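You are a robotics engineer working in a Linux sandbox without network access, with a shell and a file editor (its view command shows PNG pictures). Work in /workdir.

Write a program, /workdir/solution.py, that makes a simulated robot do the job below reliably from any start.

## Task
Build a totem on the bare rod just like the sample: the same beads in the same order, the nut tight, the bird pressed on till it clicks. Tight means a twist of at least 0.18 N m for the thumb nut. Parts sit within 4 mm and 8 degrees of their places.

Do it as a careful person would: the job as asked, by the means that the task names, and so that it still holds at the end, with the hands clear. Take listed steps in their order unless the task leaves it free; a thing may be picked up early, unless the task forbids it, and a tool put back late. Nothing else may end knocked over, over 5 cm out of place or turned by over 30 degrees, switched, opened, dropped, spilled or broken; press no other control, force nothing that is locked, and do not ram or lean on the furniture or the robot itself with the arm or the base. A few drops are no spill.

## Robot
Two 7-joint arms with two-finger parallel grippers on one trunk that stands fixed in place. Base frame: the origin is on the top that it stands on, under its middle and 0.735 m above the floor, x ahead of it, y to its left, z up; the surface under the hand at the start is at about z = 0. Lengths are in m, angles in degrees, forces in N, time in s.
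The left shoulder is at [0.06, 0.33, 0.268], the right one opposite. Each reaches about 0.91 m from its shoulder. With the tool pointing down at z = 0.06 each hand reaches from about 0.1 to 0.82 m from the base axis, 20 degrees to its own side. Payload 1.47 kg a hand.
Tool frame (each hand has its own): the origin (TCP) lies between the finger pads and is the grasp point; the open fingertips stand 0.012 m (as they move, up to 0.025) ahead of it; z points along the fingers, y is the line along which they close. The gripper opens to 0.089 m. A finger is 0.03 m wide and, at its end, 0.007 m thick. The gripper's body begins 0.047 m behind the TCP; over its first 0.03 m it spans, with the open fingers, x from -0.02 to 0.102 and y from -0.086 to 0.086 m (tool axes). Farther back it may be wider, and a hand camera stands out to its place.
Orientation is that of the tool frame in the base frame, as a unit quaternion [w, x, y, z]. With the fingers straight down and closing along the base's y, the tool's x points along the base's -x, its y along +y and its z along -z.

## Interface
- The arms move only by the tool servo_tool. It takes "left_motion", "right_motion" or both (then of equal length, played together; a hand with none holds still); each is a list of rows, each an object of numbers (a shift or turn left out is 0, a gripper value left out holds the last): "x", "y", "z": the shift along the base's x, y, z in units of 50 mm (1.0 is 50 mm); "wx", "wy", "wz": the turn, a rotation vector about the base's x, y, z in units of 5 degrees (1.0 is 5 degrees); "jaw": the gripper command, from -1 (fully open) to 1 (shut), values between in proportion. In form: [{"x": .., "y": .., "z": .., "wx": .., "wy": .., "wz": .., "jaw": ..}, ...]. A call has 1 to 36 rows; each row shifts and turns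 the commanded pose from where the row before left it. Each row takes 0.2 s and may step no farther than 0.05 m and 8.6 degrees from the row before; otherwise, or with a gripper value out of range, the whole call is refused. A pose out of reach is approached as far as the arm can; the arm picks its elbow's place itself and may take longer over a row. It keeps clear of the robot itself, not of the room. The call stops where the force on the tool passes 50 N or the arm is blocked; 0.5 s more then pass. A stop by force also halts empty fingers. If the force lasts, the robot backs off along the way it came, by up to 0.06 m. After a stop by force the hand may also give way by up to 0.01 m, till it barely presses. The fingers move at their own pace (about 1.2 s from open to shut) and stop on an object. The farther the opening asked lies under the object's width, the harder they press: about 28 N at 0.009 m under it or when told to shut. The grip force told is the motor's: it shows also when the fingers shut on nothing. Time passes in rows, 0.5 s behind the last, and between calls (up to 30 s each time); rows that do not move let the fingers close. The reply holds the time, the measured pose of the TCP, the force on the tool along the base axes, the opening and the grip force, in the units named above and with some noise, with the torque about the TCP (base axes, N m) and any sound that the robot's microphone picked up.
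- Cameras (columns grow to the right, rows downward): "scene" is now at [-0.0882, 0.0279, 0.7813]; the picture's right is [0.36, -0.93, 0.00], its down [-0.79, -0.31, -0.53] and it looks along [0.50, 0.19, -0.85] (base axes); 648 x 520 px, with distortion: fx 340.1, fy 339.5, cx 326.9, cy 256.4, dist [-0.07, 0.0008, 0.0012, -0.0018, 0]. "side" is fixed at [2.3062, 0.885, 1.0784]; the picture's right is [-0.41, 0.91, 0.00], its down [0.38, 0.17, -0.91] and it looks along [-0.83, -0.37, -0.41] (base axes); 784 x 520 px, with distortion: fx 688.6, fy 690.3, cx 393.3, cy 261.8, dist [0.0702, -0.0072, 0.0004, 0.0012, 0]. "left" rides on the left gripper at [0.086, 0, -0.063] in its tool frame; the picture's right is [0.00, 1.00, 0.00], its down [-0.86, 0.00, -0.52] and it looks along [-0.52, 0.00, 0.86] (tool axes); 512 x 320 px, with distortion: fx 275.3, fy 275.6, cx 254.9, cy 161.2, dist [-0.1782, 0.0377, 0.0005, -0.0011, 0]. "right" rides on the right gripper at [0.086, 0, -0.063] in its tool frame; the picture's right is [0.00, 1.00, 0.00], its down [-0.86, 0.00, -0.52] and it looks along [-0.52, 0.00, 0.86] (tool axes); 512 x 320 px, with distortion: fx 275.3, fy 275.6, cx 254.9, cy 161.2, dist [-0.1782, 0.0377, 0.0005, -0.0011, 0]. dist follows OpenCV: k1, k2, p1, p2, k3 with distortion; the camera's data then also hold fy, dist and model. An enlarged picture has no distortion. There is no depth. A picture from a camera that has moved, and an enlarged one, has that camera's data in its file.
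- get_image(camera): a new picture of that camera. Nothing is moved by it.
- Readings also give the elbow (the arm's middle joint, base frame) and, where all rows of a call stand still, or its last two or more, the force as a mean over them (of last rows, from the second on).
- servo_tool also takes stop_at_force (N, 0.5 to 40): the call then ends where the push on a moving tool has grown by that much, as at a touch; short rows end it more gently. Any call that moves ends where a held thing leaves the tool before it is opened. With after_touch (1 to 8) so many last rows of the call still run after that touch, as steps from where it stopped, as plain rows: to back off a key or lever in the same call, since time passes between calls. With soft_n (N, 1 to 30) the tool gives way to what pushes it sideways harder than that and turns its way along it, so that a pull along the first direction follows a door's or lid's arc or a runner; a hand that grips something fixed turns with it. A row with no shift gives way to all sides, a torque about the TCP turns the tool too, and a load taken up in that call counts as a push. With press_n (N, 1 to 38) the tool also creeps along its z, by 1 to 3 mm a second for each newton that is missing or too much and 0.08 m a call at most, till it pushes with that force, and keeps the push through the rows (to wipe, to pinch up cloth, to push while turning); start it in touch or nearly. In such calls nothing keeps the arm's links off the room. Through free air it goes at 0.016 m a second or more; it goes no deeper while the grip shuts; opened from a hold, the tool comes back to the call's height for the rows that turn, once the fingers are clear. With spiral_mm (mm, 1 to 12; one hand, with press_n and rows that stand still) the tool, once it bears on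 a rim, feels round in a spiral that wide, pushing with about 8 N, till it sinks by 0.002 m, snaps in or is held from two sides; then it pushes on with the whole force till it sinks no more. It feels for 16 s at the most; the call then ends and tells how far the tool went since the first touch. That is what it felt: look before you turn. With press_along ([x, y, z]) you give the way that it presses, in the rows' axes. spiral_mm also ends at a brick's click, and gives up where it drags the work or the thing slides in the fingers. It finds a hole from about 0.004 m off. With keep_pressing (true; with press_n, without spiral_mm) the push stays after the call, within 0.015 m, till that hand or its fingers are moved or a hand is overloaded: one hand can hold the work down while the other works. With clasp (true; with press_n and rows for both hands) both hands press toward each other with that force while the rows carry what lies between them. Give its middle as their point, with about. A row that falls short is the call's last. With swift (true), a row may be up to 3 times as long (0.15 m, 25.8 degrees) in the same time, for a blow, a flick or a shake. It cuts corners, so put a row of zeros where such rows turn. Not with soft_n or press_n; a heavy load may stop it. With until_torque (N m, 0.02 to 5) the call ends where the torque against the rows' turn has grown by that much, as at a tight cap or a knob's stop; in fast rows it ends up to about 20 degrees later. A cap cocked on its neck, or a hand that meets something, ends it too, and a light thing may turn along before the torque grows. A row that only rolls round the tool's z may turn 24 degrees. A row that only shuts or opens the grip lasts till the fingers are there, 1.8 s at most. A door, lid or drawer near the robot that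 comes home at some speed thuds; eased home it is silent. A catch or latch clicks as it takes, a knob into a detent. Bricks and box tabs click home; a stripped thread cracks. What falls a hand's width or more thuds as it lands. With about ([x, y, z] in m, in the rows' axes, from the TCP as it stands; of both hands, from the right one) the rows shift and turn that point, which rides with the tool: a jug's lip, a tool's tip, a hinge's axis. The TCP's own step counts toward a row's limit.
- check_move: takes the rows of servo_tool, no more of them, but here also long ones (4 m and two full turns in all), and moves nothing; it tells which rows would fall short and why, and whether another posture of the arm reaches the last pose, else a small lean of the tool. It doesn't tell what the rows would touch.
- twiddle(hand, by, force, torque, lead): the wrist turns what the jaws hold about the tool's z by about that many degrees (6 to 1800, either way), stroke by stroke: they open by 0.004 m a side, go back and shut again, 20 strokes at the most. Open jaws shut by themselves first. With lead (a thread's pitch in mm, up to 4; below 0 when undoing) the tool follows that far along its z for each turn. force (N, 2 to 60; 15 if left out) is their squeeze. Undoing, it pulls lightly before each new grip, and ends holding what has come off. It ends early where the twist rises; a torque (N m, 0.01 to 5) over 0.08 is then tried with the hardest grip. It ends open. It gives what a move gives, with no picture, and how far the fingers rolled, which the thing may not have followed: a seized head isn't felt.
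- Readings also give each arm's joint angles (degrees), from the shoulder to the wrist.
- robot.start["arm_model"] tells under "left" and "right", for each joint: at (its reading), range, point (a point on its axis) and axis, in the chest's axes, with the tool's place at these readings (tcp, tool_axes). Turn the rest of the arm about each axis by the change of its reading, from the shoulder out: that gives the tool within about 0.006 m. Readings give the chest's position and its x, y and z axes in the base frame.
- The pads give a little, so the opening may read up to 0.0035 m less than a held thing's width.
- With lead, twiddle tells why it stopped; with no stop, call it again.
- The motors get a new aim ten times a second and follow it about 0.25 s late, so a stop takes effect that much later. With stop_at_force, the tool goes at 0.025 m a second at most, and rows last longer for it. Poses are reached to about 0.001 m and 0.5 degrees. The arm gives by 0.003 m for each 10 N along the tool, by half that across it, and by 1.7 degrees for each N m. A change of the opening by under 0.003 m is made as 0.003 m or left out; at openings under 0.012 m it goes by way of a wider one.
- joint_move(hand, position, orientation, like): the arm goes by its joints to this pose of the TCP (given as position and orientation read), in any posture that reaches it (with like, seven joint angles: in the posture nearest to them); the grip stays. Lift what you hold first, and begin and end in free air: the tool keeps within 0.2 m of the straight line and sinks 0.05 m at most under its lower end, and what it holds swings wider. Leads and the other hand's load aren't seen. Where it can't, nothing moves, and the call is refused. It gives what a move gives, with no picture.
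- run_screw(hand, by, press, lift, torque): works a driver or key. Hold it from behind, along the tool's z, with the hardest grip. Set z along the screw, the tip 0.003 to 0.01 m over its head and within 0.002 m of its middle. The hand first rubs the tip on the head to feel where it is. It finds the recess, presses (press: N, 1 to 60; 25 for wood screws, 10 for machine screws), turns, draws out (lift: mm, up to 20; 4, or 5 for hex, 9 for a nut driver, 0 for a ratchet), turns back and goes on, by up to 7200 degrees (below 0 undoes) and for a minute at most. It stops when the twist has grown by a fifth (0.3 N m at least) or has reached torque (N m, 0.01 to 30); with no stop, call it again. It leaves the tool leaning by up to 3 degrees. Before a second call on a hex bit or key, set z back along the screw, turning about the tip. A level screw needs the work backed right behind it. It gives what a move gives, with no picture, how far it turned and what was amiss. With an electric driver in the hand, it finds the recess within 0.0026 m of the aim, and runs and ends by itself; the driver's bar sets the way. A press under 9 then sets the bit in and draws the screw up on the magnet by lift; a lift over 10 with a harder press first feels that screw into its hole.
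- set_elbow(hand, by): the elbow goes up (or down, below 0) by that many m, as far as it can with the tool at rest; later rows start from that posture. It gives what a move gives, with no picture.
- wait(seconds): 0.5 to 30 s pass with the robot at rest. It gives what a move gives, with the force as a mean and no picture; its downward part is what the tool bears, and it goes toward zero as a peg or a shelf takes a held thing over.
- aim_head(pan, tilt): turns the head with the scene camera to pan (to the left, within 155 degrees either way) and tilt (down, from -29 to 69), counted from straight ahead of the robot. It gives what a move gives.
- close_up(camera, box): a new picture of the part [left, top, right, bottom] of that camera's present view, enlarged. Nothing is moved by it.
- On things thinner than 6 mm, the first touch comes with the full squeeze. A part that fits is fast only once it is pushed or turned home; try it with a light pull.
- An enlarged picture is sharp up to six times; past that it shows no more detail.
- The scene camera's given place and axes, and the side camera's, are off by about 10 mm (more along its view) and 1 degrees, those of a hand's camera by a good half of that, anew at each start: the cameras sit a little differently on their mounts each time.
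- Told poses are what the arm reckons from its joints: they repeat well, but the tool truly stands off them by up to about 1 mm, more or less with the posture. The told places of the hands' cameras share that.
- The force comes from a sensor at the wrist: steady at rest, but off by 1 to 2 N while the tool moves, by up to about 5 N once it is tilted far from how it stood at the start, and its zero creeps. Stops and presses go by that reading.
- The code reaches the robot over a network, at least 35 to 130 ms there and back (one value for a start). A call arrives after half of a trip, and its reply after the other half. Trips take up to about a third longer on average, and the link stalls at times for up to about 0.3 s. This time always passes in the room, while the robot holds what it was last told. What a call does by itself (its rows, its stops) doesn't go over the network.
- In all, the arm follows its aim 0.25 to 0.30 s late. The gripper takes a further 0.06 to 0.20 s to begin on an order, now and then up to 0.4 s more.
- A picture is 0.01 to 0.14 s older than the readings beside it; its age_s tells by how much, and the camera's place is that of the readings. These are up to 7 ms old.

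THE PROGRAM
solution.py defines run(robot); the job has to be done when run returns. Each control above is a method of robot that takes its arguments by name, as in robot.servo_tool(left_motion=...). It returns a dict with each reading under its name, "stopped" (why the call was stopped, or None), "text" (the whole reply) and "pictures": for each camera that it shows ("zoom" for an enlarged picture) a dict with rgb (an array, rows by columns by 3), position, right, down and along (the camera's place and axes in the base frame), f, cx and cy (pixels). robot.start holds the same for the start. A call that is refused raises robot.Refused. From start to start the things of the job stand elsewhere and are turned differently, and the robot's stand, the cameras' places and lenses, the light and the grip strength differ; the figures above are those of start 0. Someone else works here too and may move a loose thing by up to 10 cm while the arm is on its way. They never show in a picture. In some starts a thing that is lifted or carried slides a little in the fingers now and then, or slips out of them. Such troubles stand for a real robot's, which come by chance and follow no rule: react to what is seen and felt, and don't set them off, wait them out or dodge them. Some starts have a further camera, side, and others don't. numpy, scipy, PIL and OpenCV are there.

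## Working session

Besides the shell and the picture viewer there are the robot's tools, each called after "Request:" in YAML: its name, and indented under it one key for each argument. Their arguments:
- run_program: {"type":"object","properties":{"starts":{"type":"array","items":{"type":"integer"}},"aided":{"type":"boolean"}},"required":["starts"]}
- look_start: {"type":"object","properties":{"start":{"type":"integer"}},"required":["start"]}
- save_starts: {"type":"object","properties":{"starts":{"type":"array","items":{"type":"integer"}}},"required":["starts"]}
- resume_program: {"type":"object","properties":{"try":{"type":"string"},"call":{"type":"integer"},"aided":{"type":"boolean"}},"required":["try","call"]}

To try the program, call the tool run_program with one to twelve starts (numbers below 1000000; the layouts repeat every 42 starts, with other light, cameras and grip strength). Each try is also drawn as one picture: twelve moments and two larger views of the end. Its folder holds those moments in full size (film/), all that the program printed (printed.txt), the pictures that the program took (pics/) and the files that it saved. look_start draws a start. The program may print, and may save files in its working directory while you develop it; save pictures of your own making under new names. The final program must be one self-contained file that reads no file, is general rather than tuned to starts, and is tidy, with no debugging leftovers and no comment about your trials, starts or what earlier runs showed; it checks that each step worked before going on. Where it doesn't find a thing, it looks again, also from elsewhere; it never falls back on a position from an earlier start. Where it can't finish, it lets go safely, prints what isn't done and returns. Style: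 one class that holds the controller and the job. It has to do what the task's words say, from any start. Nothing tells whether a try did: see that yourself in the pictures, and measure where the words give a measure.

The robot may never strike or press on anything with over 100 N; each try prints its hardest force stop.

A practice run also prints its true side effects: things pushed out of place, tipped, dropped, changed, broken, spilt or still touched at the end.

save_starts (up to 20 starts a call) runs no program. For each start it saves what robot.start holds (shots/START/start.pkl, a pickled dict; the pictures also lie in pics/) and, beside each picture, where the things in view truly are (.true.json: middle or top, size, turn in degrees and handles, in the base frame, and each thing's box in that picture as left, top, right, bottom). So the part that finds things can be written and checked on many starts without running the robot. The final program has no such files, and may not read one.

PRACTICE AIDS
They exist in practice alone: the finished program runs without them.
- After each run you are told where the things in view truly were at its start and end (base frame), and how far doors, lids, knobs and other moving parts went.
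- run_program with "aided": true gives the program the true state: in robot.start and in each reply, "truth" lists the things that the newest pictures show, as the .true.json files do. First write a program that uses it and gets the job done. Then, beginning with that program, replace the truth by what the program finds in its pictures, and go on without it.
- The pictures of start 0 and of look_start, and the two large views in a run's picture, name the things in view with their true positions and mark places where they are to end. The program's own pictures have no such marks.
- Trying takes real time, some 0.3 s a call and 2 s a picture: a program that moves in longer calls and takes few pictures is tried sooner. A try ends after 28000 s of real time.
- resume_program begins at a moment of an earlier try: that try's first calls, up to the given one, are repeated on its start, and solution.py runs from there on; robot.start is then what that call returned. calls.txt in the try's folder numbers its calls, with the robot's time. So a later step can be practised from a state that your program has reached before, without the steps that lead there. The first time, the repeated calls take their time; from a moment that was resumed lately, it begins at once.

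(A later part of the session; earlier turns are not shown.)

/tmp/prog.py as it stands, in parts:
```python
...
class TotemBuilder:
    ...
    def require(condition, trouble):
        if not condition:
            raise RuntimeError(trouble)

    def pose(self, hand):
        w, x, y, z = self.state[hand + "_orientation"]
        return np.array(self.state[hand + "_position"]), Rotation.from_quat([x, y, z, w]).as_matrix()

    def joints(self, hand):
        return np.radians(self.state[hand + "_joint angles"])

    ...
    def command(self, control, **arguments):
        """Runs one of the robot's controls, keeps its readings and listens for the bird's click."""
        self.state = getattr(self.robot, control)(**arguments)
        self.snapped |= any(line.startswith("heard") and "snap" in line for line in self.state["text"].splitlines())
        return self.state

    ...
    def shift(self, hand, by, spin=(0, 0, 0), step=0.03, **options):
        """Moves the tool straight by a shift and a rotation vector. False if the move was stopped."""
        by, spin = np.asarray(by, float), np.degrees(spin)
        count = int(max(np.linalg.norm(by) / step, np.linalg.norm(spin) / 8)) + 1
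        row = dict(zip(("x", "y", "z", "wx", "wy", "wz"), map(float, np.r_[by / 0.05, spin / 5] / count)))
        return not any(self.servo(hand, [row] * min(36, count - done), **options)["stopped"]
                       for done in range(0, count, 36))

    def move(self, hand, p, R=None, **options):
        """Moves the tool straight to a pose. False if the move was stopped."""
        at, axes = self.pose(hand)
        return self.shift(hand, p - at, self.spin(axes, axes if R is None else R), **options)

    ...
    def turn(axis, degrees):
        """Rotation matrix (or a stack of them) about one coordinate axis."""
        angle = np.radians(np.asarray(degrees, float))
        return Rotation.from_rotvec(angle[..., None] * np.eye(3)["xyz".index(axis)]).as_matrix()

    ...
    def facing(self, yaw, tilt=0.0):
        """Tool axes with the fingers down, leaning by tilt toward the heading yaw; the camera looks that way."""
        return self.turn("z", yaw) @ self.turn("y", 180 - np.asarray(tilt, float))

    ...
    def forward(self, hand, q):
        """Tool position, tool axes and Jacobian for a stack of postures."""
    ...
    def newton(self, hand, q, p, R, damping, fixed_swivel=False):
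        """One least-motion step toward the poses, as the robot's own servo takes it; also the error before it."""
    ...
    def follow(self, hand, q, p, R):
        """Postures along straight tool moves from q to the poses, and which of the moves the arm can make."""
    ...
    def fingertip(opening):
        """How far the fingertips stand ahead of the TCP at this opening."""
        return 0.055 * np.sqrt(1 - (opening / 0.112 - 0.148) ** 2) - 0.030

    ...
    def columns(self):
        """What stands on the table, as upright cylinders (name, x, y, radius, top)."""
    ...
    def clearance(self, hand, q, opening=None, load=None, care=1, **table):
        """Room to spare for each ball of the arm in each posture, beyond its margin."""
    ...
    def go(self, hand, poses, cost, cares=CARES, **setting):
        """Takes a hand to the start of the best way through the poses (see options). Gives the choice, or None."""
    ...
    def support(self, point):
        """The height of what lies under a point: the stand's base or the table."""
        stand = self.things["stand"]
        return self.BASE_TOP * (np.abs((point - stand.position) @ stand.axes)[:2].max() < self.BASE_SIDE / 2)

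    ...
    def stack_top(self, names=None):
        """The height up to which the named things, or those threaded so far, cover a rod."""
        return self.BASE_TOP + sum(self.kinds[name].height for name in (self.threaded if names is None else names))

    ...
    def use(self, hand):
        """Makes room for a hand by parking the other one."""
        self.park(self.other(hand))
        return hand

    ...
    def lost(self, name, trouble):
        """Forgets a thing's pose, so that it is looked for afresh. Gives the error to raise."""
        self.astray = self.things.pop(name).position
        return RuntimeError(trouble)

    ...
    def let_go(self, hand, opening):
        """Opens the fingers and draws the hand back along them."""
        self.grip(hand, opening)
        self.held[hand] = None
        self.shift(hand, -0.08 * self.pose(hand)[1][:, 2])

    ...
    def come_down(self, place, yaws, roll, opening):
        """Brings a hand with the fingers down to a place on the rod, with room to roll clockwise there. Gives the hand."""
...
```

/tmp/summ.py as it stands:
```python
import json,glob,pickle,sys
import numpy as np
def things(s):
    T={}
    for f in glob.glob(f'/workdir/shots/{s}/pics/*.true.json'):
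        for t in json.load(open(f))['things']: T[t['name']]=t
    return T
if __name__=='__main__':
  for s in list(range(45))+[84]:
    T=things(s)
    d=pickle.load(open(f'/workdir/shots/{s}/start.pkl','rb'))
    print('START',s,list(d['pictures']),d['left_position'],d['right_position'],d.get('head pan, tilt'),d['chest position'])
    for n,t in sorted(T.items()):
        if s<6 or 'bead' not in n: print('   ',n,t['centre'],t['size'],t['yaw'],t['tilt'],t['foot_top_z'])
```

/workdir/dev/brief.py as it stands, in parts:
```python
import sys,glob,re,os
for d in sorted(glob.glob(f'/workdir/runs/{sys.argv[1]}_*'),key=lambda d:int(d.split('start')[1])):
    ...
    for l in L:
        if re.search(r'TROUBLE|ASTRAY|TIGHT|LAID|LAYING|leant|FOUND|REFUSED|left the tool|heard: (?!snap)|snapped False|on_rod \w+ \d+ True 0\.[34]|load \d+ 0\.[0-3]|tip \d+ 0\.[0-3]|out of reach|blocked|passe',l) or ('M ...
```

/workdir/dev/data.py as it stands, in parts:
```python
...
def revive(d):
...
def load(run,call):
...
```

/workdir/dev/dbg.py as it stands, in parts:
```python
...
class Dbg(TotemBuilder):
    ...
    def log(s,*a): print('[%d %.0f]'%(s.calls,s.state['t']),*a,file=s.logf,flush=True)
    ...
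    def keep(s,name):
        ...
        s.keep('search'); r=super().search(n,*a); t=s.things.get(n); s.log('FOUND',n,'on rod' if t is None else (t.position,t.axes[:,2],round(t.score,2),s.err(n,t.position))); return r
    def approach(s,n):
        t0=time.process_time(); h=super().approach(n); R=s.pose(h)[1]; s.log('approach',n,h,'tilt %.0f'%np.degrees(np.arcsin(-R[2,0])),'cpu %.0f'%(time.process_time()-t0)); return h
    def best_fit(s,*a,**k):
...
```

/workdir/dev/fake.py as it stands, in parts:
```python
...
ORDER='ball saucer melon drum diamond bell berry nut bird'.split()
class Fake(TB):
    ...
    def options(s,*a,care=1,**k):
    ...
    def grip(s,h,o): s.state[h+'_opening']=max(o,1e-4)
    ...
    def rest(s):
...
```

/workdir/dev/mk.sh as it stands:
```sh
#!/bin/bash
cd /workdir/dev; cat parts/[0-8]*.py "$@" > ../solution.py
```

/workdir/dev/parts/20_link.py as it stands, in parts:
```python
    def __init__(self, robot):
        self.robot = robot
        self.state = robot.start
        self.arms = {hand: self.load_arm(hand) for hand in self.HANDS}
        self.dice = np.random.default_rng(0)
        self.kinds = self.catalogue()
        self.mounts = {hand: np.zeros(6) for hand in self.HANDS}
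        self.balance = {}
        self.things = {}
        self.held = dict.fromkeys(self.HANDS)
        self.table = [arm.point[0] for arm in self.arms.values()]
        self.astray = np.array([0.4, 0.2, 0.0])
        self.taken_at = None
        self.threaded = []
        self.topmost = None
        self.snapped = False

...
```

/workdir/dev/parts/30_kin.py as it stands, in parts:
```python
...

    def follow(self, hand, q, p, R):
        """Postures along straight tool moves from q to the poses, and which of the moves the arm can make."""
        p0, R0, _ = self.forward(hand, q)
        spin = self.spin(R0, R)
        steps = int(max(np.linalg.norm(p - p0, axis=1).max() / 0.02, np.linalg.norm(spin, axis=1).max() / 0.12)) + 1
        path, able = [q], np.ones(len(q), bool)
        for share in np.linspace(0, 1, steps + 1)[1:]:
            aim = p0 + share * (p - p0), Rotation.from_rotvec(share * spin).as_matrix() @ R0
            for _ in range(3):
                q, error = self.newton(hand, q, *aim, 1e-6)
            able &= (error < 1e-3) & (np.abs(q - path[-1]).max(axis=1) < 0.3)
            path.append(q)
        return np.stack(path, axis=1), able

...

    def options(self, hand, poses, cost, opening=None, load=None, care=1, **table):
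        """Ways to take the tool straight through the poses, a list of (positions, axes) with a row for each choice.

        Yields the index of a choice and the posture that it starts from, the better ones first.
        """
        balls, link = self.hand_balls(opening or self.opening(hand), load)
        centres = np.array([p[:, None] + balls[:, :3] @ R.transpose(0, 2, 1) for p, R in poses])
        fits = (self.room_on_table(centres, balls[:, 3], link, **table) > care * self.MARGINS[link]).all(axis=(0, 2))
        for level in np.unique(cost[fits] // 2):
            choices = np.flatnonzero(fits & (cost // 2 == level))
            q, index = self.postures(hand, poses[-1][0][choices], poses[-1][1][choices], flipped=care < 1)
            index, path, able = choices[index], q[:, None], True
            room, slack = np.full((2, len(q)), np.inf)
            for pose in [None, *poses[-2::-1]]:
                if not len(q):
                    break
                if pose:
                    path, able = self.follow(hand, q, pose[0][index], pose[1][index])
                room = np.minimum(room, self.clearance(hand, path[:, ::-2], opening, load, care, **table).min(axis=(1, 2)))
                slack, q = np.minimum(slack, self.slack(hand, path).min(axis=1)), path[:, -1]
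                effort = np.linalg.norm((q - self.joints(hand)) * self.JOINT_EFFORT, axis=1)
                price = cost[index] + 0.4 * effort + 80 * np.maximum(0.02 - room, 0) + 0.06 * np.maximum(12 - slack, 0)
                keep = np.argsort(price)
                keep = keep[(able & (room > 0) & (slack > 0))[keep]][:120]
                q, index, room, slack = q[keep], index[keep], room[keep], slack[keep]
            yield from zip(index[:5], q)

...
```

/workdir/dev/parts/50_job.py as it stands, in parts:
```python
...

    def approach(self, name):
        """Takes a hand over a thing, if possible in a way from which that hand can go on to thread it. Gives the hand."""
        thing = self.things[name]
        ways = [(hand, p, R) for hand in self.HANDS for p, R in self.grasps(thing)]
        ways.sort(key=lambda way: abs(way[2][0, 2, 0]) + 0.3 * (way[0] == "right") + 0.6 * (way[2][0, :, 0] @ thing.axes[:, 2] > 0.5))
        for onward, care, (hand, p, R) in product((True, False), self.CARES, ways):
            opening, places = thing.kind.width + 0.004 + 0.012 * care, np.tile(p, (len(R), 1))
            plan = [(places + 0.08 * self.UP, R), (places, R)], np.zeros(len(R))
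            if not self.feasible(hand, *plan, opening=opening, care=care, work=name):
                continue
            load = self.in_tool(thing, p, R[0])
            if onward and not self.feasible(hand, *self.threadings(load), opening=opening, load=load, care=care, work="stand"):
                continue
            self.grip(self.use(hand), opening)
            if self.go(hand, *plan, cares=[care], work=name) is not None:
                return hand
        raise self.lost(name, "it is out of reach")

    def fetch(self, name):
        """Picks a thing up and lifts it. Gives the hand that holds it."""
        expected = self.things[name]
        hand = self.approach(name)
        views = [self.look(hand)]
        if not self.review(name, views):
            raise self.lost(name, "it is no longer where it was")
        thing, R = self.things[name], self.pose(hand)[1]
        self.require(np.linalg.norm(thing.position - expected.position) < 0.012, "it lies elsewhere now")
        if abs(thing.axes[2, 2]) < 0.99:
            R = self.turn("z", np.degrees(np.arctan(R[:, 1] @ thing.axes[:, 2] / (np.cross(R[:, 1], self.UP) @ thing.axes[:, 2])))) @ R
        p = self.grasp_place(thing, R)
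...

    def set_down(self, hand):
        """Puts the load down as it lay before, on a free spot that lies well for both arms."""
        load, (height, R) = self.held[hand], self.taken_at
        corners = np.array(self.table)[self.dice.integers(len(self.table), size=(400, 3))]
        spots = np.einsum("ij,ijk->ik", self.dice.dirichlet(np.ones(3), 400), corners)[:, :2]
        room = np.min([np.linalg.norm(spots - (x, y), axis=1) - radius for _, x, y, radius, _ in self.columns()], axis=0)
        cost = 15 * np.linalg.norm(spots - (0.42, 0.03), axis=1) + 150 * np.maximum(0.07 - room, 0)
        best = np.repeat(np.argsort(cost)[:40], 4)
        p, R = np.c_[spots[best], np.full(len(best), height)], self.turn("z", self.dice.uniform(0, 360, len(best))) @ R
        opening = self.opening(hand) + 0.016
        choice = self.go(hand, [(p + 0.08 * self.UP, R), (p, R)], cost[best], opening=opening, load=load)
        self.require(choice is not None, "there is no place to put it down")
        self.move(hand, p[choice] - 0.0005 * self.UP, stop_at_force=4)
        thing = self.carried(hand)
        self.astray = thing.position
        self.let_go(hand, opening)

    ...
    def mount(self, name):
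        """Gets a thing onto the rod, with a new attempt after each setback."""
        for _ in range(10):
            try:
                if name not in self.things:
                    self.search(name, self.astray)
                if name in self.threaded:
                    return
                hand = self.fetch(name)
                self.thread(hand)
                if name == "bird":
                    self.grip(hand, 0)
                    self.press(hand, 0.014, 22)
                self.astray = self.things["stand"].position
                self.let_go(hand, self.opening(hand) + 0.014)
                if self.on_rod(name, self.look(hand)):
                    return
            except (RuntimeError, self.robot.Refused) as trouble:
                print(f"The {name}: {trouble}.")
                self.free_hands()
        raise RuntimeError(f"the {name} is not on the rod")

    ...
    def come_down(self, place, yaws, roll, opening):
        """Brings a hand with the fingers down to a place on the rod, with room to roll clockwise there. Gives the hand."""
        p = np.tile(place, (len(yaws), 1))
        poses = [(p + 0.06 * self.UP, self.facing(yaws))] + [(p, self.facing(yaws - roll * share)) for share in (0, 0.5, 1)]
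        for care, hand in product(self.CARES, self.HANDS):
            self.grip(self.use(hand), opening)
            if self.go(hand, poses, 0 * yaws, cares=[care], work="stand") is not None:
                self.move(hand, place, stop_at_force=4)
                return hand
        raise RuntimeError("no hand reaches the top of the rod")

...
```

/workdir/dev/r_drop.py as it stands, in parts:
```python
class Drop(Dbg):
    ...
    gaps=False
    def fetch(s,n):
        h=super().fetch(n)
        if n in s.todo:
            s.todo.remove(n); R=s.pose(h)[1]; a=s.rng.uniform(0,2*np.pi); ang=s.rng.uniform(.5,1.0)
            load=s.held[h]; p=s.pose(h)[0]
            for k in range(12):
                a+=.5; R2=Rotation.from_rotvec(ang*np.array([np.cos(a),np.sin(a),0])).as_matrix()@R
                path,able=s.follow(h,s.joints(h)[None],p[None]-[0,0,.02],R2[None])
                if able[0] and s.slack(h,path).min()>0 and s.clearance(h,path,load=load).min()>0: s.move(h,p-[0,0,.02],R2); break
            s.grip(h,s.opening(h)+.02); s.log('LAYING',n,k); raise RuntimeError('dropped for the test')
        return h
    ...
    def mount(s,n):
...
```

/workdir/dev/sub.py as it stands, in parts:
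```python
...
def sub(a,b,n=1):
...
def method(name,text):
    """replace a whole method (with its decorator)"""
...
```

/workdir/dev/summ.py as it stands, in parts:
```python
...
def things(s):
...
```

```bash
cd /workdir/runs; grep -h -A3 "CKPT tighten" 042_*/log.txt 045_*/log.txt 2>/dev/null | cut -c1-260 | head -30; sed -n '/CKPT tighten/,/CKPT bird/p' 049_start74/log.txt | cut -c1-300 | head -40
```

```text
[356 526] ==== CKPT tighten cpu 85
[361 541]    twidd l [0.3344, 0.3378, 0.292] F [0.8, -0.8, 0.8] T [0.11, 0.13, 0.01] o 0.044 0.0  ['fingers rolled: 100.0', 'strokes: 2']
[363 553]    twidd l [0.3342, 0.3377, 0.2915] F [0.4, -0.6, 0.8] T [0.1, 0.07, 0.01] o 0.0416 0.0  ['fingers rolled: 100.0', 'strokes: 2']
[365 564]    twidd l [0.334, 0.3377, 0.2916] F [0.6, -0.7, 0.6] T [0.11, 0.11, 0.03] o 0.044 0.2  ['fingers rolled: 100.0', 'strokes: 2']
--
[336 467] ==== CKPT tighten cpu 44
[341 482]    twidd l [0.2718, 0.3572, 0.2922] F [0.2, 0.0, 0.3] T [0.02, 0.02, 0.02] o 0.0449 0.0  ['fingers rolled: 100.0', 'strokes: 2']
[343 493]    twidd l [0.2704, 0.3568, 0.2925] F [0.4, 0.0, 0.1] T [0.01, 0.04, 0.0] o 0.0444 0.1  ['fingers rolled: 100.0', 'strokes: 2']
[345 504]    twidd l [0.2708, 0.357, 0.2927] F [0.3, 0.1, 0.1] T [-0.01, 0.06, 0.0] o 0.042 0.0  ['fingers rolled: 100.0', 'strokes: 2']
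--
[289 397] ==== CKPT tighten cpu 40
[294 412]    twidd l [0.5132, 0.1809, 0.2932] F [0.2, 0.4, -0.2] T [-0.08, 0.04, 0.0] o 0.0428 0.2  ['fingers rolled: 100.0', 'strokes: 2']
[296 423]    twidd l [0.5122, 0.1812, 0.2926] F [-0.4, 0.2, -0.3] T [-0.04, -0.05, 0.0] o 0.0445 0.0  ['fingers rolled: 100.0', 'strokes: 2']
[298 434]    twidd l [0.5136, 0.1811, 0.2926] F [-0.3, 0.4, -0.1] T [-0.07, -0.03, -0.01] o 0.0449 0.0  ['fingers rolled: 100.0', 'strokes: 2']
--
[308 435] ==== CKPT tighten cpu 44
[313 450]    twidd l [0.4859, 0.1529, 0.293] F [-1.3, -0.1, 0.0] T [0.03, -0.2, 0.0] o 0.0415 0.0  ['fingers rolled: 100.0', 'strokes: 2']
[315 461]    twidd l [0.4856, 0.1524, 0.2925] F [-1.1, 0.2, -0.6] T [-0.02, -0.18, 0.0] o 0.0437 0.1  ['fingers rolled: 100.0', 'strokes: 2']
[317 472]    twidd l [0.4852, 0.1519, 0.2926] F [-1.2, 0.4, -0.3] T [-0.06, -0.18, 0.0] o 0.0439 0.0  ['fingers rolled: 100.0', 'strokes: 2']
--
[336 448] ==== CKPT tighten cpu 44
[342 464]    twidd l [0.4601, 0.1725, 0.293] F [0.4, -0.4, 0.2] T [0.06, 0.05, 0.0] o 0.0421 0.2  ['fingers rolled: 100.0', 'strokes: 2']
[344 476]    twidd l [0.4603, 0.1727, 0.2924] F [0.2, -0.1, 0.0] T [0.02, 0.04, 0.0] o 0.0439 0.2  ['fingers rolled: 100.0', 'strokes: 2']
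[346 487]    twidd l [0.4605, 0.1727, 0.2919] F [0.2, -0.4, 0.0] T [0.05, 0.03, -0.01] o 0.0447 0.2  ['fingers rolled: 100.0', 'strokes: 2']
--
[333 478] ==== CKPT tighten cpu 44
[338 493]    twidd l [0.4226, 0.144, 0.2925] F [-0.3, 0.3, -0.7] T [-0.06, -0.03, 0.0] o 0.0417 0.1  ['fingers rolled: 100.0', 'strokes: 2']
[340 504]    twidd l [0.4226, 0.144, 0.2922] F [-0.4, 0.3, -0.7] T [-0.06, -0.04, -0.01] o 0.0441 0.1  ['fingers rolled: 100.0', 'strokes: 2']
[342 515]    twidd l [0.4222, 0.1436, 0.2916] F [-0.1, 0.2, -0.7] T [-0.04, -0.01, 0.0] o 0.0447 0.1  ['fingers rolled: 100.0', 'strokes: 2']
--
[532 706] ==== CKPT tighten cpu 48
[538 723]    twidd l [0.2052, 0.2509, 0.2934] F [1.0, 0.3, 0.7] T [-0.05, 0.13, 0.02] o 0.0439 0.1  ['fingers rolled: 100.0', 'strokes: 2']
[540 734]    twidd l [0.2045, 0.2507, 0.2928] F [1.2, 0.3, 0.6] T [-0.04, 0.16, 0.01] o 0.0446 0.1  ['fingers rolled: 100.0', 'strokes: 2']
[542 745]    twidd l [0.2045, 0.2509, 0.2925] F [1.1, 0.4, 0.5] T [-0.05, 0.14, 0.01] o 0.0443 0.1  ['the left upper arm leant on something, up to 8 N', 'fingers rolled: 100.0', 'strokes: 2']
[543 748]    servo l [0.2044, 0.2507, 0.2924] F [1.2, 0.5, 0.4] T [-0.09, 0.17, 0.01] o 0.0443 0.0  ['the left upper arm leant on something, up to 5 N']
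[544 756]    twidd l [0.2046, 0.2507, 0.2922] F [1.2, 0.3, 0.4] T [-0.05, 0.17, 0.01] o 0.0421 0.1  ['the left upper arm leant on something, up to 7 N', 'fingers rolled: 100.0', 'strokes: 2']
[546 766]    twidd l [0.2045, 0.2508, 0.2918] F [1.1, 0.3, 0.4] T [-0.05, 0.15, 0.0] o 0.0436 0.0  ['the left upper arm leant on something, up to 5 N', 'fingers rolled: 100.0', 'strokes: 2']
[547 770]    servo l [0.2045, 0.2513, 0.2919] F [1.0, 0.5, 0.5] T [-0.08, 0.13, 0.01] o 0.0436 0.1  ['the left upper arm leant on something, up to 6 N']
[548 778]    twidd l [0.2049, 0.251, 0.2914] F [1.2, 0.4, 0.6] T [-0.07, 0.16, 0.0] o 0.0439 0.0  ['the left upper arm leant on something, up to 5 N', 'fingers rolled: 100.0', 'strokes: 2']
[549 781]    servo l [0.2047, 0.2504, 0.2916] F [1.2, 0.7, 0.0] T [-0.1, 0.16, 0.0] o 0.0439 0.0  ['the left upper arm leant on something, up to 6 N']
[550 788]    twidd l [0.2043, 0.2506, 0.2912] F [1.0, 0.4, 0.5] T [-0.07, 0.12, 0.0] o 0.0446 0.0  ['the left upper arm leant on something, up to 5 N', 'fingers rolled: 100.0', 'strokes: 2']
[551 792]    servo l [0.2049, 0.2505, 0.2913] F [1.0, 0.6, 0.5] T [-0.1, 0.12, 0.01] o 0.0446 0.0  ['the left upper arm leant on something, up to 5 N']
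[552 800]    twidd l [0.2043, 0.2507, 0.2908] F [0.8, 0.5, 0.4] T [-0.07, 0.1, 0.0] o 0.0443 0.1  ['the left upper arm leant on something, up to 6 N', 'fingers rolled: 100.0', 'strokes: 2']
[554 811]    twidd l [0.2046, 0.2508, 0.2903] F [1.2, 0.4, 0.5] T [-0.05, 0.15, 0.0] o 0.0421 0.1  ['the left upper arm leant on something, up to 5 N', 'fingers rolled: 100.0', 'strokes: 2']
[555 814]    servo l [0.2045, 0.2509, 0.2906] F [1.0, 0.4, 0.3] T [-0.06, 0.12, 0.01] o 0.0418 0.0  ['the left upper arm leant on something, up to 5 N']
[556 822]    twidd l [0.2049, 0.2509, 0.2903] F [1.3, 0.6, 0.4] T [-0.09, 0.17, 0.01] o 0.0436 0.0  ['the left upper arm leant on something, up to 5 N', 'fingers rolled: 100.0', 'strokes: 2']
[557 825]    servo l [0.2045, 0.2507, 0.2905] F [1.0, 0.3, 0.6] T [-0.06, 0.12, 0.01] o 0.0436 0.0  ['the left upper arm leant on something, up to 5 N']
[558 833]    twidd l [0.2047, 0.2508, 0.29] F [0.9, 0.4, 0.4] T [-0.06, 0.12, 0.01] o 0.0446 0.1  ['the left upper arm leant on something, up to 5 N', 'fingers rolled: 100.0', 'strokes: 2']
[559 836]    servo l [0.2044, 0.2506, 0.2894] F [1.1, 0.2, 0.4] T [-0.03, 0.14, 0.01] o 0.0446 0.0  ['the left upper arm leant on something, up to 5 N']
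[560 844]    twidd l [0.2047, 0.2506, 0.2891] F [1.2, 0.2, 0.5] T [-0.04, 0.16, 0.01] o 0.0446 0.2  ['the left upper arm leant on something, up to 5 N', 'fingers rolled: 100.0', 'strokes: 2']
[561 847]    servo l [0.2047, 0.2504, 0.2897] F [1.2, 0.3, 0.4] T [-0.05, 0.17, 0.02] o 0.0446 0.1  ['the left upper arm leant on something, up to 5 N']
[562 855]    twidd l [0.2043, 0.2505, 0.2893] F [0.9, 0.4, 0.3] T [-0.07, 0.11, 0.02] o 0.0436 0.1  ['the left upper arm leant on something, up to 5 N', 'fingers rolled: 100.0', 'strokes: 2']
[563 858]    servo l [0.2046, 0.2503, 0.2882] F [1.2, 0.4, 0.5] T [-0.06, 0.14, 0.01] o 0.0436 0.0  ['the left upper arm leant on something, up to 5 N']
[564 866]    twidd l [0.2043, 0.2506, 0.2886] F [1.3, 0.4, 0.4] T [-0.07, 0.18, 0.01] o 0.0421 0.2  ['the left upper arm leant on something, up to 6 N', 'fingers rolled: 100.0', 'strokes: 2']
[566 877]    twidd l [0.2054, 0.2509, 0.288] F [1.1, 0.2, 0.3] T [-0.04, 0.14, 0.02] o 0.0439 0.0  ['fingers rolled: 100.0', 'strokes: 2']
[568 888]    twidd l [0.2041, 0.2507, 0.2876] F [1.3, 0.4, 0.3] T [-0.07, 0.18, 0.01] o 0.0446 0.1  ['fingers rolled: 100.0', 'strokes: 2']
[570 899]    twidd l [0.2043, 0.2507, 0.2878] F [1.3, 0.4, 0.2] T [-0.07, 0.16, 0.01] o 0.0443 0.1  ['the left upper arm leant on something, up to 5 N', 'fingers rolled: 100.0', 'strokes: 2']
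[572 910]    twidd l [0.2049, 0.2509, 0.2868] F [1.1, 0.4, 0.3] T [-0.07, 0.14, 0.01] o 0.0421 0.0  ['fingers rolled: 100.0', 'strokes: 2']
[574 921]    twidd l [0.2043, 0.2505, 0.2869] F [1.1, 0.4, 0.4] T [-0.07, 0.14, 0.02] o 0.0439 0.1  ['fingers rolled: 100.0', 'strokes: 2']
[576 932]    twidd l [0.2047, 0.2507, 0.2868] F [1.2, 0.5, 0.3] T [-0.07, 0.16, 0.02] o 0.0439 0.1  ['fingers rolled: 100.0', 'strokes: 2']
[578 943]    twidd l [0.2046, 0.251, 0.2857] F [1.3, 0.5, 0.2] T [-0.08, 0.18, 0.01] o 0.0446 0.1  ['fingers rolled: 100.0', 'strokes: 2']
[580 954]    twidd l [0.2039, 0.2506, 0.2856] F [1.1, 0.3, 0.3] T [-0.05, 0.14, 0.01] o 0.0446 0.1  ['fingers rolled: 100.0', 'strokes: 2']
[582 972]    twidd l [0.2044, 0.2508, 0.2849] F [1.1, 0.2, 0.3] T [-0.04, 0.13, 0.02] o 0.0436 0.0 the twist at the wrist rose to the torque asked for ['fingers rolled: 37.0', 'strokes: 2', 'stopped: the twist at the wrist rose to the torque asked for']
[584 974] ==== CKPT bird cpu 48
```

```bash
cd /workdir/dev; cp -r parts old/parts_ctx8_start; cat > e.py <<'EOF'
from sub import *
method('come_down','''    def come_down(self, place, yaws, roll, opening):
        """Brings a hand with the fingers down to a place on the rod, with ample room to roll clockwise. Gives the hand."""
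        p = np.tile(place, (len(yaws), 1))
        for care, hand in product(self.CARES, self.HANDS):
            shares = 0, -0.6 * care, 0.5, 1 + 0.8 * care
            poses = [(p + 0.06 * self.UP, self.facing(yaws))] + [(p, self.facing(yaws - roll * share)) for share in shares]
            self.grip(self.use(hand), opening)
            if self.go(hand, poses, 0 * yaws, cares=[care], work="stand") is not None:
                self.move(hand, place, stop_at_force=4)
                return hand
        raise RuntimeError("no hand reaches the top of the rod")
''')
method('tighten','''    def spin_nut(self, place, lowest):
        """Spins the nut down, stroke by stroke, while the arm has room. Gives whether it is tight, and the tool's height.

        The elbow swings and creeps as the wrist rolls, so the hand rolls back after each stroke.
        """
        hand = self.come_down(place, np.arange(0, 360, 20.0), self.STROKE, 0.046)
        axes = self.pose(hand)[1]
        for _ in range(40):
            reply = self.command("twiddle", hand=hand, by=self.STROKE, force=15, torque=0.26, lead=1.25)
            tight, height, rolled = "torque asked" in (reply["stopped"] or ""), self.pose(hand)[0][2], self.joints(hand)
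            if tight or height < lowest:
                break
            self.move(hand, self.pose(hand)[0], axes)
            room = self.clearance(hand, np.array([rolled, self.joints(hand)]))
            if room[:, :len(self.arms[hand].link)].min() < 0.02:
                break
        self.let_go(hand, 0.05)
        return tight, height

    def tighten(self):
        """Screws the nut down till it is tight on the beads."""
        seat = self.stack_top() + 0.012
        tight, height = False, seat + self.NUT_TRAVEL
        for _ in range(30):
            if not tight and height > seat - 0.006:
                tight, height = self.spin_nut(self.things["stand"].position + height * self.UP, seat - 0.006)
        self.require(tight and height < seat + 0.003, "the nut is not tight")
''')
EOF
python e.py; cat fake.py feas.py
```

```text
"""kinematic stand-in for the robot: checks planning on true layouts"""
from data import *
from summ import things as true_things
from scipy.spatial.transform import Rotation
ORDER='ball saucer melon drum diamond bell berry nut bird'.split()
class Fake(TB):
    def __init__(s,n):
        st=pickle.load(open(f'/workdir/shots/{n}/start.pkl','rb')); st.pop('pictures')
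        super().__init__(Record(start=st,Refused=KeyError)); s.state=dict(st)
        for name,t in true_things(n).items():
            k=SHORT.get(name.split()[0],name.split()[0]); p=np.array(t['centre'],float); R=s.turn('z',t['yaw'])
            if k in('stand','sample'): p[2]=0
            if k=='bird': R=s.turn('z',t['yaw']+0)@s.turn('x',83)@s.turn('z',8.5); p[2]=.0128
            s.things[k]=s.thing(k,p,R)
        s.table+=[t.position for t in s.things.values()]
        for h in s.HANDS: s.setq(h,np.radians([[60,-60,-40,120,-30,100,-150]])[0]*0+s.joints(h))
        s.homes={}
        for h in ('right','left'): s.park(h); s.homes[h]=s.joints(h)
    def setq(s,h,q):
        p,R,_=s.forward(h,q[None]); s.state[h+'_joint angles']=np.degrees(q); s.state[h+'_position']=p[0]; s.state[h+'_orientation']=np.roll(Rotation.from_matrix(R[0]).as_quat(),1)
    def travel(s,h,a,b): s.setq(h,b); return True
    def options(s,*a,care=1,**k):
        s.care=care; return super().options(*a,care=care,**k)
    def grip(s,h,o): s.state[h+'_opening']=max(o,1e-4)
    def shift(s,h,by,spin=(0,0,0),step=0,**k):
        p,R=s.pose(h); path,able=s.follow(h,s.joints(h)[None],(p+by)[None],(Rotation.from_rotvec(spin).as_matrix()@R)[None]); s.setq(h,path[0,-1]); return able[0]
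    def rest(s):
        for h in s.HANDS: s.setq(h,s.homes[h]); s.held[h]=None
from fake import *
def take(s,name):
    thing=s.things[name]; h=s.approach(name); ca=s.care; R=s.pose(h)[1]; p=s.grasp_place(thing,R); load=s.in_tool(thing,p,R)
    s.held[h]=load; del s.things[name]; s.grip(h,2*thing.kind.reach)
    poses,cost=s.threadings(load); c=s.go(h,poses,cost,opening=s.opening(h)+.014,load=load,work='stand')
    tag='%s%d'%(h[0],round(np.degrees(np.arcsin(-R[2,0]))))+('' if ca==1 else 'T')
    tag+='' if s.care==1 else 't'
    if c is None: return tag+'-RELOC'
    fall=(poses[5][0][c]+poses[5][1][c]@load.position)[2]-s.seat(name)
    return tag+('' if fall<.025+.03*(name=='diamond') or name in s.FASTENERS else '/f%.0f'%(fall*1000))
for n in map(int,sys.argv[1:]):
    t0=time.time(); s=Fake(n); out=[]
    for name in ORDER:
        s.rest()
        if name not in s.things: out.append('?'); s.threaded.append(name); continue
        try: out.append(name[:4]+':'+take(s,name))
        except RuntimeError as e: out.append(name[:4]+':FAIL'); s.things.pop(name,0)
        s.threaded.append(name); s.rest()
        if name=='nut':
            s.command=lambda *a,**k:{'stopped':'torque asked'}
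            try: s.tighten()
            except RuntimeError as e:
                if 'tight' not in str(e): out.append('TIGHTEN-FAIL')
    print(n,' '.join(o for o in out if not o.endswith((':l0',':l-0'))),'%.0fs'%(time.time()-t0),flush=True)
```

```bash
cd /workdir/dev; ls ../shots | tr '\n' ' '; cat > t.py <<'EOF'
from fake import *
out=[]
for n in range(42):
    s=Fake(n); s.threaded=ORDER[:8]
    for k in ORDER[:8]: s.things.pop(k,0)
    s.rest()
    try:
        h=s.come_down(s.things['stand'].position+[0,0,.292],np.arange(0,360,20.),100,.046)
        q=s.joints(h); p,R=s.pose(h)
        path,_=s.follow(h,q[None],p[None],(s.turn('z',-100)@R)[None])
        room=s.clearance(h,path[0])[:,:len(s.arms[h].link)].min()
        out.append('%d:%s%s/%.0f'%(n,h[0],'' if s.care==1 else 'T',1000*room))
    except RuntimeError: out.append('%d:FAIL'%n)
print(' '.join(out))
EOF
time python t.py
```

```text
0 1 10 11 12 13 14 15 16 17 18 19 2 20 21 22 23 24 25 26 27 28 29 3 30 31 32 33 34 35 36 37 38 39 4 40 41 42 43 44 5 6 7 8 84 9 0:l/34 1:l/48 2:l/127 3:l/127 4:l/127 5:l/127 6:l/127 7:FAIL 8:l/127 9:l/127 10:l/127 11:l/127 12:l/127 13:l/127 14:l/111 15:l/127 16:l/127 17:l/102 18:l/127 19:l/85 20:l/127 21:l/114 22:l/127 23:lT/53 24:l/49 25:l/127 26:l/104 27:l/127 28:l/127 29:l/73 30:l/127 31:l/109 32:lT/31 33:l/93 34:l/127 35:l/127 36:l/127 37:l/127 38:l/127 39:l/127 40:l/127 41:l/127
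real	0m53.414s
user	0m48.988s
sys	0m4.345s
```

```bash
cd /workdir/dev; cat > t.py <<'EOF'
from fake import *
for n in (7,23,32,0,1,24):
    s=Fake(n); s.threaded=ORDER[:8]
    for k in ORDER[:8]: s.things.pop(k,0)
    print(n,s.things['stand'].position,s.things['sample'].position)
    yaws=np.arange(0,360,20.); p=np.tile(s.things['stand'].position+[0,0,.292],(len(yaws),1))
    for h in s.HANDS:
      for care in (1,.5):
        res=[]
        for shares in ((0,.5,1),(0,.5,1.4),(0,-.3,.5,1.4),(0,-.6,.5,1.8)):
            s.rest()
            poses=[(p+.06*s.UP,s.facing(yaws))]+[(p,s.facing(yaws-100*sh)) for sh in shares]
            o=next(s.options(h,poses,0*yaws,opening=.046,care=care,work='stand'),None)
            res.append('-' if o is None else str(np.degrees(o[1]).round().astype(int).tolist()))
        print('  ',h,care,*res)
EOF
time python t.py
```

```text
7 [0.271 0.357 0.   ] [0.174 0.551 0.   ]
   left 1 [-40, -56, 17, 136, 14, 98, -9] [-54, -60, 22, 135, 20, 102, 2] - -
   left 0.5 [-40, -56, 17, 136, 14, 98, -9] [-54, -60, 22, 135, 20, 102, 2] - -
   right 1 - - - -
   right 0.5 - - - -
23 [0.235 0.27  0.   ] [0.195 0.463 0.   ]
   left 1 [-17, -62, 16, 138, 14, 102, -6] [-31, -66, 21, 137, 20, 106, 3] [-31, -66, 21, 137, 20, 106, 3] -
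   left 0.5 [-17, -62, 16, 138, 14, 102, -6] [-31, -66, 21, 137, 20, 106, 3] [-31, -66, 21, 137, 20, 106, 3] -
   right 1 - - - -
   right 0.5 [67, 40, 15, 41, -10, 101, 17] - - -
32 [0.205 0.251 0.   ] [0.051 0.483 0.   ]
   left 1 [-9, -66, 15, 139, 14, 106, 1] [-25, -70, 20, 138, 20, 110, 9] [-25, -70, 20, 138, 20, 110, -11] -
   left 0.5 [-9, -66, 15, 139, 14, 106, 1] [-25, -70, 20, 138, 20, 110, 9] [-25, -70, 20, 138, 20, 110, -11] -
   right 1 - - - -
   right 0.5 - - - -
0 [0.339 0.158 0.   ] [0.105 0.196 0.   ]
   left 1 [59, -31, -20, 123, -10, 86, 63] [50, -30, -14, 124, -7, 86, 59] [50, -30, -14, 124, -7, 86, 59] [42, -29, -7, 124, -4, 85, 56]
   left 0.5 [59, -31, -20, 123, -10, 86, 63] [50, -30, -14, 124, -7, 86, 59] [50, -30, -14, 124, -7, 86, 59] [42, -29, -7, 124, -4, 85, 56]
   right 1 [97, 25, -52, 72, 20, 91, -32] [93, 23, -45, 73, 16, 90, -50] [93, 23, -45, 73, 16, 90, -50] [89, 22, -39, 73, 14, 90, -48]
   right 0.5 [97, 25, -52, 72, 20, 91, -32] [93, 23, -45, 73, 16, 90, -50] [93, 23, -45, 73, 16, 90, -50] [89, 22, -39, 73, 14, 90, -48]
1 [0.334 0.337 0.   ] [0.048 0.491 0.   ]
   left 1 [-29, -42, 17, 130, 11, 91, 4] [-40, -45, 24, 130, 16, 93, -2] [-40, -45, 24, 130, 16, 93, -2] [3, -40, -3, 130, -2, 89, 21]
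   left 0.5 [-29, -42, 17, 130, 11, 91, 4] [-40, -45, 24, 130, 16, 93, -2] [-40, -45, 24, 130, 16, 93, -2] [3, -40, -3, 130, -2, 89, 21]
   right 1 - - - -
   right 0.5 - - - -
24 [0.308 0.144 0.   ] [0.1   0.171 0.   ]
   left 1 [61, -34, -17, 126, -9, 87, 87] [51, -33, -10, 126, -6, 87, 83] [51, -33, -10, 126, -6, 87, 83] [42, -33, -4, 126, -2, 86, 79]
   left 0.5 [61, -34, -17, 126, -9, 87, 87] [51, -33, -10, 126, -6, 87, 83] [51, -33, -10, 126, -6, 87, 83] [42, -33, -4, 126, -2, 86, 79]
   right 1 [24, 16, 47, 81, -12, 87, 10] [20, 18, 52, 81, -14, 88, -8] [20, 17, 52, 81, -14, 88, -8] [17, 19, 58, 81, -16, 88, -27]
   right 0.5 [24, 16, 47, 81, -12, 87, 10] [20, 18, 52, 81, -14, 88, -8] [20, 17, 52, 81, -14, 88, -8] [17, 19, 58, 81, -16, 88, -27]
real	0m23.534s
user	0m21.810s
sys	0m1.911s
```

```bash
cd /workdir/dev; cat > t.py <<'EOF'
from data import *
import re
rows=[]
for f in sorted(glob.glob('/workdir/runs/04*/*_bird.ckpt')+glob.glob('/workdir/runs/03*/*_bird.ckpt')):
    d=os.path.dirname(f); L=open(d+'/log.txt').read()
    m=re.findall(r"twidd (\w).*fingers rolled: ([\d.]+)",L)
    if len(m)<10: continue
    try: s=revive(pickle.load(open(f,'rb')))
    except Exception as e: continue
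    h={'l':'left','r':'right'}[m[-1][0]]; roll=float(m[-1][1])
    p,R=s.pose(h); q=s.joints(h)[None]
    q=s.follow(h,q,(p-[0,0,.08])[None],R[None])[0][:,-1]
    q=s.follow(h,q,(p-[0,0,.08])[None],(s.turn('z',roll-50)@R)[None])[0][:,-1]
    J=s.forward(h,q)[2][0]; n=np.linalg.svd(J)[2][-1]; n*=np.sign(n[0])
    print(d.split('/')[-1],h[0],len(m),int(roll),np.degrees(q[0]).round().astype(int),n.round(2),'n.q %.0f'%(n@np.degrees(q[0])))
    rows.append((h,np.degrees(q[0]),n))
pickle.dump(rows,open('/tmp/rows.pkl','wb')); print(np.degrees(s.arms['left'].range))
EOF
python t.py
```

```text
042_start1 l 23 10 [ -7 -42   4 143   3  79  31] [ 0.69  0.03 -0.51  0.   -0.35 -0.02  0.38] n.q 2
042_start49 l 23 10 [-18 -56   7 149   6  86  53] [ 0.68  0.07 -0.42  0.01 -0.36 -0.06  0.47] n.q 0
042_start50 l 23 2 [  8  -1  10 108   0  73  53] [ 0.71  0.   -0.71  0.   -0.01 -0.    0.01] n.q -1
042_start51 l 23 20 [ 12  -4  10 111   1  72 -64] [ 0.72  0.01 -0.7   0.   -0.05 -0.    0.04] n.q -1
042_start52 l 23 1 [ 17  -9   4 117   1  72 -90] [ 0.72  0.01 -0.67  0.   -0.11 -0.    0.09] n.q 1
042_start53 l 23 1 [ 23 -14   4 122   1  72 -93] [ 0.73  0.01 -0.65  0.   -0.17 -0.    0.14] n.q 1
042_start57 l 23 11 [  19  -17   -8  125   -3   72 -115] [ 0.72 -0.03 -0.64 -0.   -0.2   0.01  0.18] n.q -0
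042_start58 l 23 1 [ 11  -2  10 109   1  72   1] [ 0.71  0.   -0.7   0.   -0.02 -0.    0.02] n.q 1
049_start69 l 23 11 [ 17  -9   6 117   1  72 -90] [ 0.72  0.01 -0.68  0.   -0.11 -0.    0.09] n.q 0
049_start74 l 23 37 [ 29 -67   0 153   0  94 -50] [ 0.69 -0.   -0.36 -0.   -0.34  0.    0.53] n.q -6
[[-175.  175.]
 [-116.  118.]
 [-175.  175.]
 [  -3.  181.]
 [-175.  175.]
 [ -95.  178.]
 [-175.  175.]]
```

```bash
cd /workdir/dev; cp old/parts_ctx8_start/50_job.py parts/50_job.py; cat > e.py <<'EOF'
from sub import *
sub('''        poses = [(p + 0.06 * self.UP, self.facing(yaws))] + [(p, self.facing(yaws - roll * share)) for share in (0, 0.5, 1)]
''','''        poses = [(p + 0.06 * self.UP, self.facing(yaws))] + [(p, self.facing(yaws - roll * share)) for share in (0, 1.1, 0.5)]
''')
sub('''if self.go(hand, poses, 0 * yaws, cares=[care], work="stand") is not None:''','''if self.go(hand, poses, 0 * yaws, cares=[care], settled=roll > 0, work="stand") is not None:''')
sub('''    def follow(self, hand, q, p, R):''','''    def settle(self, hand, q):
        """The postures that twiddling draws these into: the same poses, with the joints as near to zero as may be."""
        p, R, _ = self.forward(hand, q)
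        for pull in [0.4] * 12 + [0] * 2:
            idle = np.linalg.svd(self.forward(hand, q)[2])[2][:, -1]
            q = self.newton(hand, q - pull * idle * (idle * q).sum(axis=1, keepdims=True), p, R, 1e-6)[0]
        return q

    def follow(self, hand, q, p, R):''')
sub('''    def options(self, hand, poses, cost, opening=None, load=None, care=1, **table):''','''    def options(self, hand, poses, cost, opening=None, load=None, care=1, settled=False, **table):''')
sub('''            index, path, able = choices[index], q[:, None], True
''','''            if settled and len(q):
                q = self.settle(hand, q)
            index, path, able = choices[index], q[:, None], True
''')
EOF
python e.py; cat > t.py <<'EOF'
from fake import *
out=[]
for n in range(42):
    s=Fake(n); s.threaded=ORDER[:8]
    for k in ORDER[:8]: s.things.pop(k,0)
    s.rest()
    try:
        h=s.come_down(s.things['stand'].position+[0,0,.292],np.arange(0,360,20.),100,.046)
        q=s.joints(h); p,R=s.pose(h)
        path,_=s.follow(h,q[None],p[None],(s.turn('z',-100)@R)[None])
        room=s.clearance(h,path[0])[:,:len(s.arms[h].link)].min()
        out.append('%d:%s%s/%.0f'%(n,h[0],'' if s.care==1 else 'T',1000*room))
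        if n in(7,23,32): print(n,np.degrees(path[0,[0,-1]]).round())
    except RuntimeError: out.append('%d:FAIL'%n)
print(' '.join(out))
EOF
time python t.py
```

```text
7 [[-26. -56.  11. 148.  10.  88.  60.]
 [  6. -56.  -8. 148.  -7.  88. -18.]]
23 [[-16. -66.  19. 149.  17.  96.  73.]
 [ 18. -61.   0. 150.   0.  91.  -2.]]
32 [[-19. -75.  22. 150.  21. 103.  92.]
 [ 18. -66.   6. 151.   5.  95.  20.]]
0:l/13 1:l/74 2:l/127 3:l/127 4:l/127 5:l/127 6:l/127 7:l/112 8:l/127 9:l/127 10:l/127 11:l/127 12:l/127 13:l/127 14:l/110 15:l/127 16:l/127 17:l/60 18:l/127 19:l/127 20:l/127 21:l/127 22:l/127 23:l/69 24:l/31 25:l/127 26:l/127 27:l/127 28:l/127 29:l/37 30:l/127 31:l/127 32:l/35 33:l/66 34:l/127 35:l/127 36:l/127 37:l/127 38:l/127 39:l/127 40:l/127 41:l/127
real	0m58.840s
user	0m53.967s
sys	0m3.489s
```

```bash
cd /workdir/dev; cat > e.py <<'EOF'
from sub import *
sub('''        room = np.min([np.linalg.norm(spots - (x, y), axis=1) - radius for _, x, y, radius, _ in self.columns()], axis=0)
        cost = 15 * np.linalg.norm(spots - (0.42, 0.03), axis=1) + 150 * np.maximum(0.07 - room, 0)
''','''        cost = self.spot_costs(spots)
''')
sub('''    def set_down(self, hand):
''','''    def spot_costs(self, spots, ignored=None):
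        """How ill spots on the table would suit a thing: close to the others, or far from the middle between the arms."""
        room = [np.linalg.norm(spots - (x, y), axis=1) - radius for name, x, y, radius, _ in self.columns() if name != ignored]
        return 15 * np.linalg.norm(spots - (0.42, 0.03), axis=1) + 150 * np.maximum(0.07 - np.min(room, axis=0), 0)

    def nudge(self, name):
        """Pushes a thing that no hand can get around a little way toward free room, with the back of a finger."""
        thing, R = self.things[name], self.facing(np.tile(np.arange(0, 360, 15), 2))
        way = R[:, :, 1] * np.repeat([[1], [-1]], len(R) // 2, axis=0)
        behind = np.r_[thing.position[:2], self.support(thing.position) + self.fingertip(0) + 0.005] - thing.kind.reach * way
        start, end = behind - 0.016 * way, behind + 0.02 * way
        cost = sum(self.spot_costs((thing.position + by * way)[:, :2], name) for by in (0.015, 0.03, 0.045))
        for hand in self.HANDS:
            self.grip(self.use(hand), 0)
            choice = self.go(hand, [(start + 0.08 * self.UP, R), (start, R), (end, R)], cost, work=name)
            if choice is not None:
                if self.move(hand, start[choice], stop_at_force=4):
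                    self.move(hand, end[choice], step=0.002, stop_at_force=4)
                self.shift(hand, 0.08 * self.UP)
                return

    def set_down(self, hand):
''')
sub('''        raise self.lost(name, "it is out of reach")''','''        self.nudge(name)
        raise self.lost(name, "no hand could get around it")''')
sub('''            plan = [(places + 0.08 * self.UP, R), (places, R)], np.zeros(len(R))
''','''            plan = [(places + 0.08 * self.UP, R), (places, R)], self.dice.uniform(0, 2, len(R)) * (self.setbacks > 1)
''')
sub('''        """Takes a hand over a thing, if possible in a way from which that hand can go on to thread it. Gives the hand."""''',
'''        """Takes a hand over a thing, if possible in a way from which that hand can go on to thread it. Gives the hand.

        After setbacks the heading is left to chance, so that a new attempt differs from the last one.
        """''')
sub('''        for _ in range(10):
            try:
                if name not in self.things:''','''        for self.setbacks in range(12):
            try:
                if name not in self.things:''')
sub('''        self.taken_at = None
''','''        self.taken_at = None
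        self.setbacks = 0
''')
EOF
python e.py; sed -i 's/out of reach|/out of reach|get around|/' brief.py; grep -n "out of reach" ../runs/049_start72/log.txt | head -30; grep -n CKPT ../runs/049_start72/log.txt | tr '\n' ' ' | cut -c1-2500
```

```text
14:[83 120] TROUBLE it is out of reach
19:[87 123] TROUBLE it is out of reach
24:[91 126] TROUBLE it is out of reach
29:[95 128] TROUBLE it is out of reach
34:[99 130] TROUBLE it is out of reach
39:[103 133] TROUBLE it is out of reach
44:[107 136] TROUBLE it is out of reach
49:[111 138] TROUBLE it is out of reach
54:[115 140] TROUBLE it is out of reach
346:[699 813] TROUBLE it is out of reach
351:[703 817] TROUBLE it is out of reach
356:[707 820] TROUBLE it is out of reach
361:[711 823] TROUBLE it is out of reach
366:[715 827] TROUBLE it is out of reach
371:[719 830] TROUBLE it is out of reach
376:[723 833] TROUBLE it is out of reach
381:[727 836] TROUBLE it is out of reach
386:[731 839] TROUBLE it is out of reach
5:[57 89] ==== CKPT ball cpu 10 9:[73 111] ==== CKPT search cpu 11 15:[83 120] ==== CKPT search cpu 13 20:[87 123] ==== CKPT search cpu 13 25:[91 126] ==== CKPT search cpu 14 30:[95 128] ==== CKPT search cpu 15 35:[99 130] ==== CKPT search cpu 16 40:[103 133] ==== CKPT search cpu 16 45:[107 136] ==== CKPT search cpu 17 50:[111 138] ==== CKPT search cpu 18 56:[115 140] ==== CKPT saucer cpu 19 60:[122 149] ==== CKPT search cpu 20 67:[133 159] ==== CKPT search cpu 21 74:[144 169] ==== CKPT search cpu 23 81:[155 179] ==== CKPT search cpu 24 88:[166 188] ==== CKPT search cpu 26 95:[177 198] ==== CKPT search cpu 27 102:[188 207] ==== CKPT search cpu 29 109:[199 216] ==== CKPT search cpu 30 116:[210 226] ==== CKPT search cpu 31 124:[221 235] ==== CKPT melon cpu 33 128:[238 256] ==== CKPT search cpu 34 135:[260 279] ====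 CKPT thread cpu 36 147:[281 326] ==== CKPT drum cpu 37 152:[296 345] ==== CKPT search cpu 39 158:[313 363] ==== CKPT thread cpu 40 172:[336 395] ==== CKPT diamond cpu 42 176:[353 417] ==== CKPT search cpu 44 183:[371 437] ==== CKPT thread cpu 46 192:[394 466] ==== CKPT bell cpu 48 196:[404 478] ==== CKPT search cpu 49 203:[418 497] ==== CKPT search cpu 51 210:[429 506] ==== CKPT search cpu 52 217:[446 526] ==== CKPT search cpu 54 224:[457 536] ==== CKPT search cpu 56 231:[468 546] ==== CKPT search cpu 57 238:[479 555] ==== CKPT search cpu 59 245:[490 565] ==== CKPT search cpu 60 252:[501 574] ==== CKPT search cpu 61 260:[512 584] ==== CKPT berry cpu 63 264:[520 594] ==== CKPT search cpu 64 271:[538 614] ==== CKPT search cpu 66 279:[554 632] ==== CKPT thread cpu 67 288:[573 652] ==== CKPT nut cpu 68 292:[588 671] ==== CKPT search cpu 69 299:[605 694] ==== CKPT search cpu 71 306:[620 708] ==== CKPT thread cpu 72 322:[651 753] ==== CKPT search cpu 74 329:[666 767] ==== CKPT thread cpu 76 338:[680 788] ==== CKPT bird cpu 76 342:[695 809] ==== CKPT search cpu 77 347:[699 813] ==== CKPT search cpu 78 352:[703 817] ==== CKPT search cpu 80 357:[707 820] ==== CKPT search cpu 81 362:[711 823] ==== CKPT search cpu 83 367:[715 827] ==== CKPT search cpu 84 372:[719 830] ==== CKPT search cpu 86 377:[723 833] ==== CKPT search cpu 87 382:[727 836] ==== CKPT search cpu 88 388:[731 839] ==== CKPT press cpu 90 
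```

```bash
cd /workdir/dev; cat > e.py <<'EOF'
from sub import *
sub('''        self.setbacks = 0
''','')
sub('for self.setbacks in range(12):','for attempt in range(12):')
sub('hand = self.fetch(name)','hand = self.fetch(name, whim=2 * (attempt > 1))')
sub('def fetch(self, name):','def fetch(self, name, whim):')
sub('hand = self.approach(name)','hand = self.approach(name, whim)')
sub('def approach(self, name):','def approach(self, name, whim):')
sub('self.dice.uniform(0, 2, len(R)) * (self.setbacks > 1)','self.dice.uniform(0, whim, len(R))')
sub('After setbacks the heading is left to chance, so that a new attempt differs from the last one.','whim (0 to 2) leaves the heading to chance, so that a new attempt differs from the last one.')
EOF
python e.py; sed -i 's/def approach(s,n):/def approach(s,n,*a):/; s/h=super().approach(n);/h=super().approach(n,*a);/' dbg.py; sed -i 's/def fetch(s,n):/def fetch(s,n,**k):/; s/h=super().fetch(n)/h=super().fetch(n,**k)/' r_drop.py r_flip.py; sed -i 's/s.approach(name)/s.approach(name,0)/' feas.py
cat >> dbg.py <<'EOF'
    def nudge(s,n):
        s.keep('nudge'); v=s.verbose; s.verbose=True; s.log('NUDGE',n,s.things[n].position); super().nudge(n); s.verbose=v
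EOF
cat > r_x.py <<'EOF'
def run(robot):
    s=Dbg(robot,'/workdir/runs/049_start72/73_search.ckpt')
    s.mount('ball')
EOF
./mk.sh dbg.py r_x.py; head -5 ../runs/049_start72/calls.txt; sed -n 72,75p ../runs/049_start72/calls.txt
```

```text
1 1.6 s servo_tool
2 4.1 s joint_move
3 6.5 s joint_move
4 8.9 s joint_move
5 9.0 s get_image
72 108.0 s servo_tool
73 110.6 s wait
74 111.9 s joint_move
75 113.0 s joint_move
```

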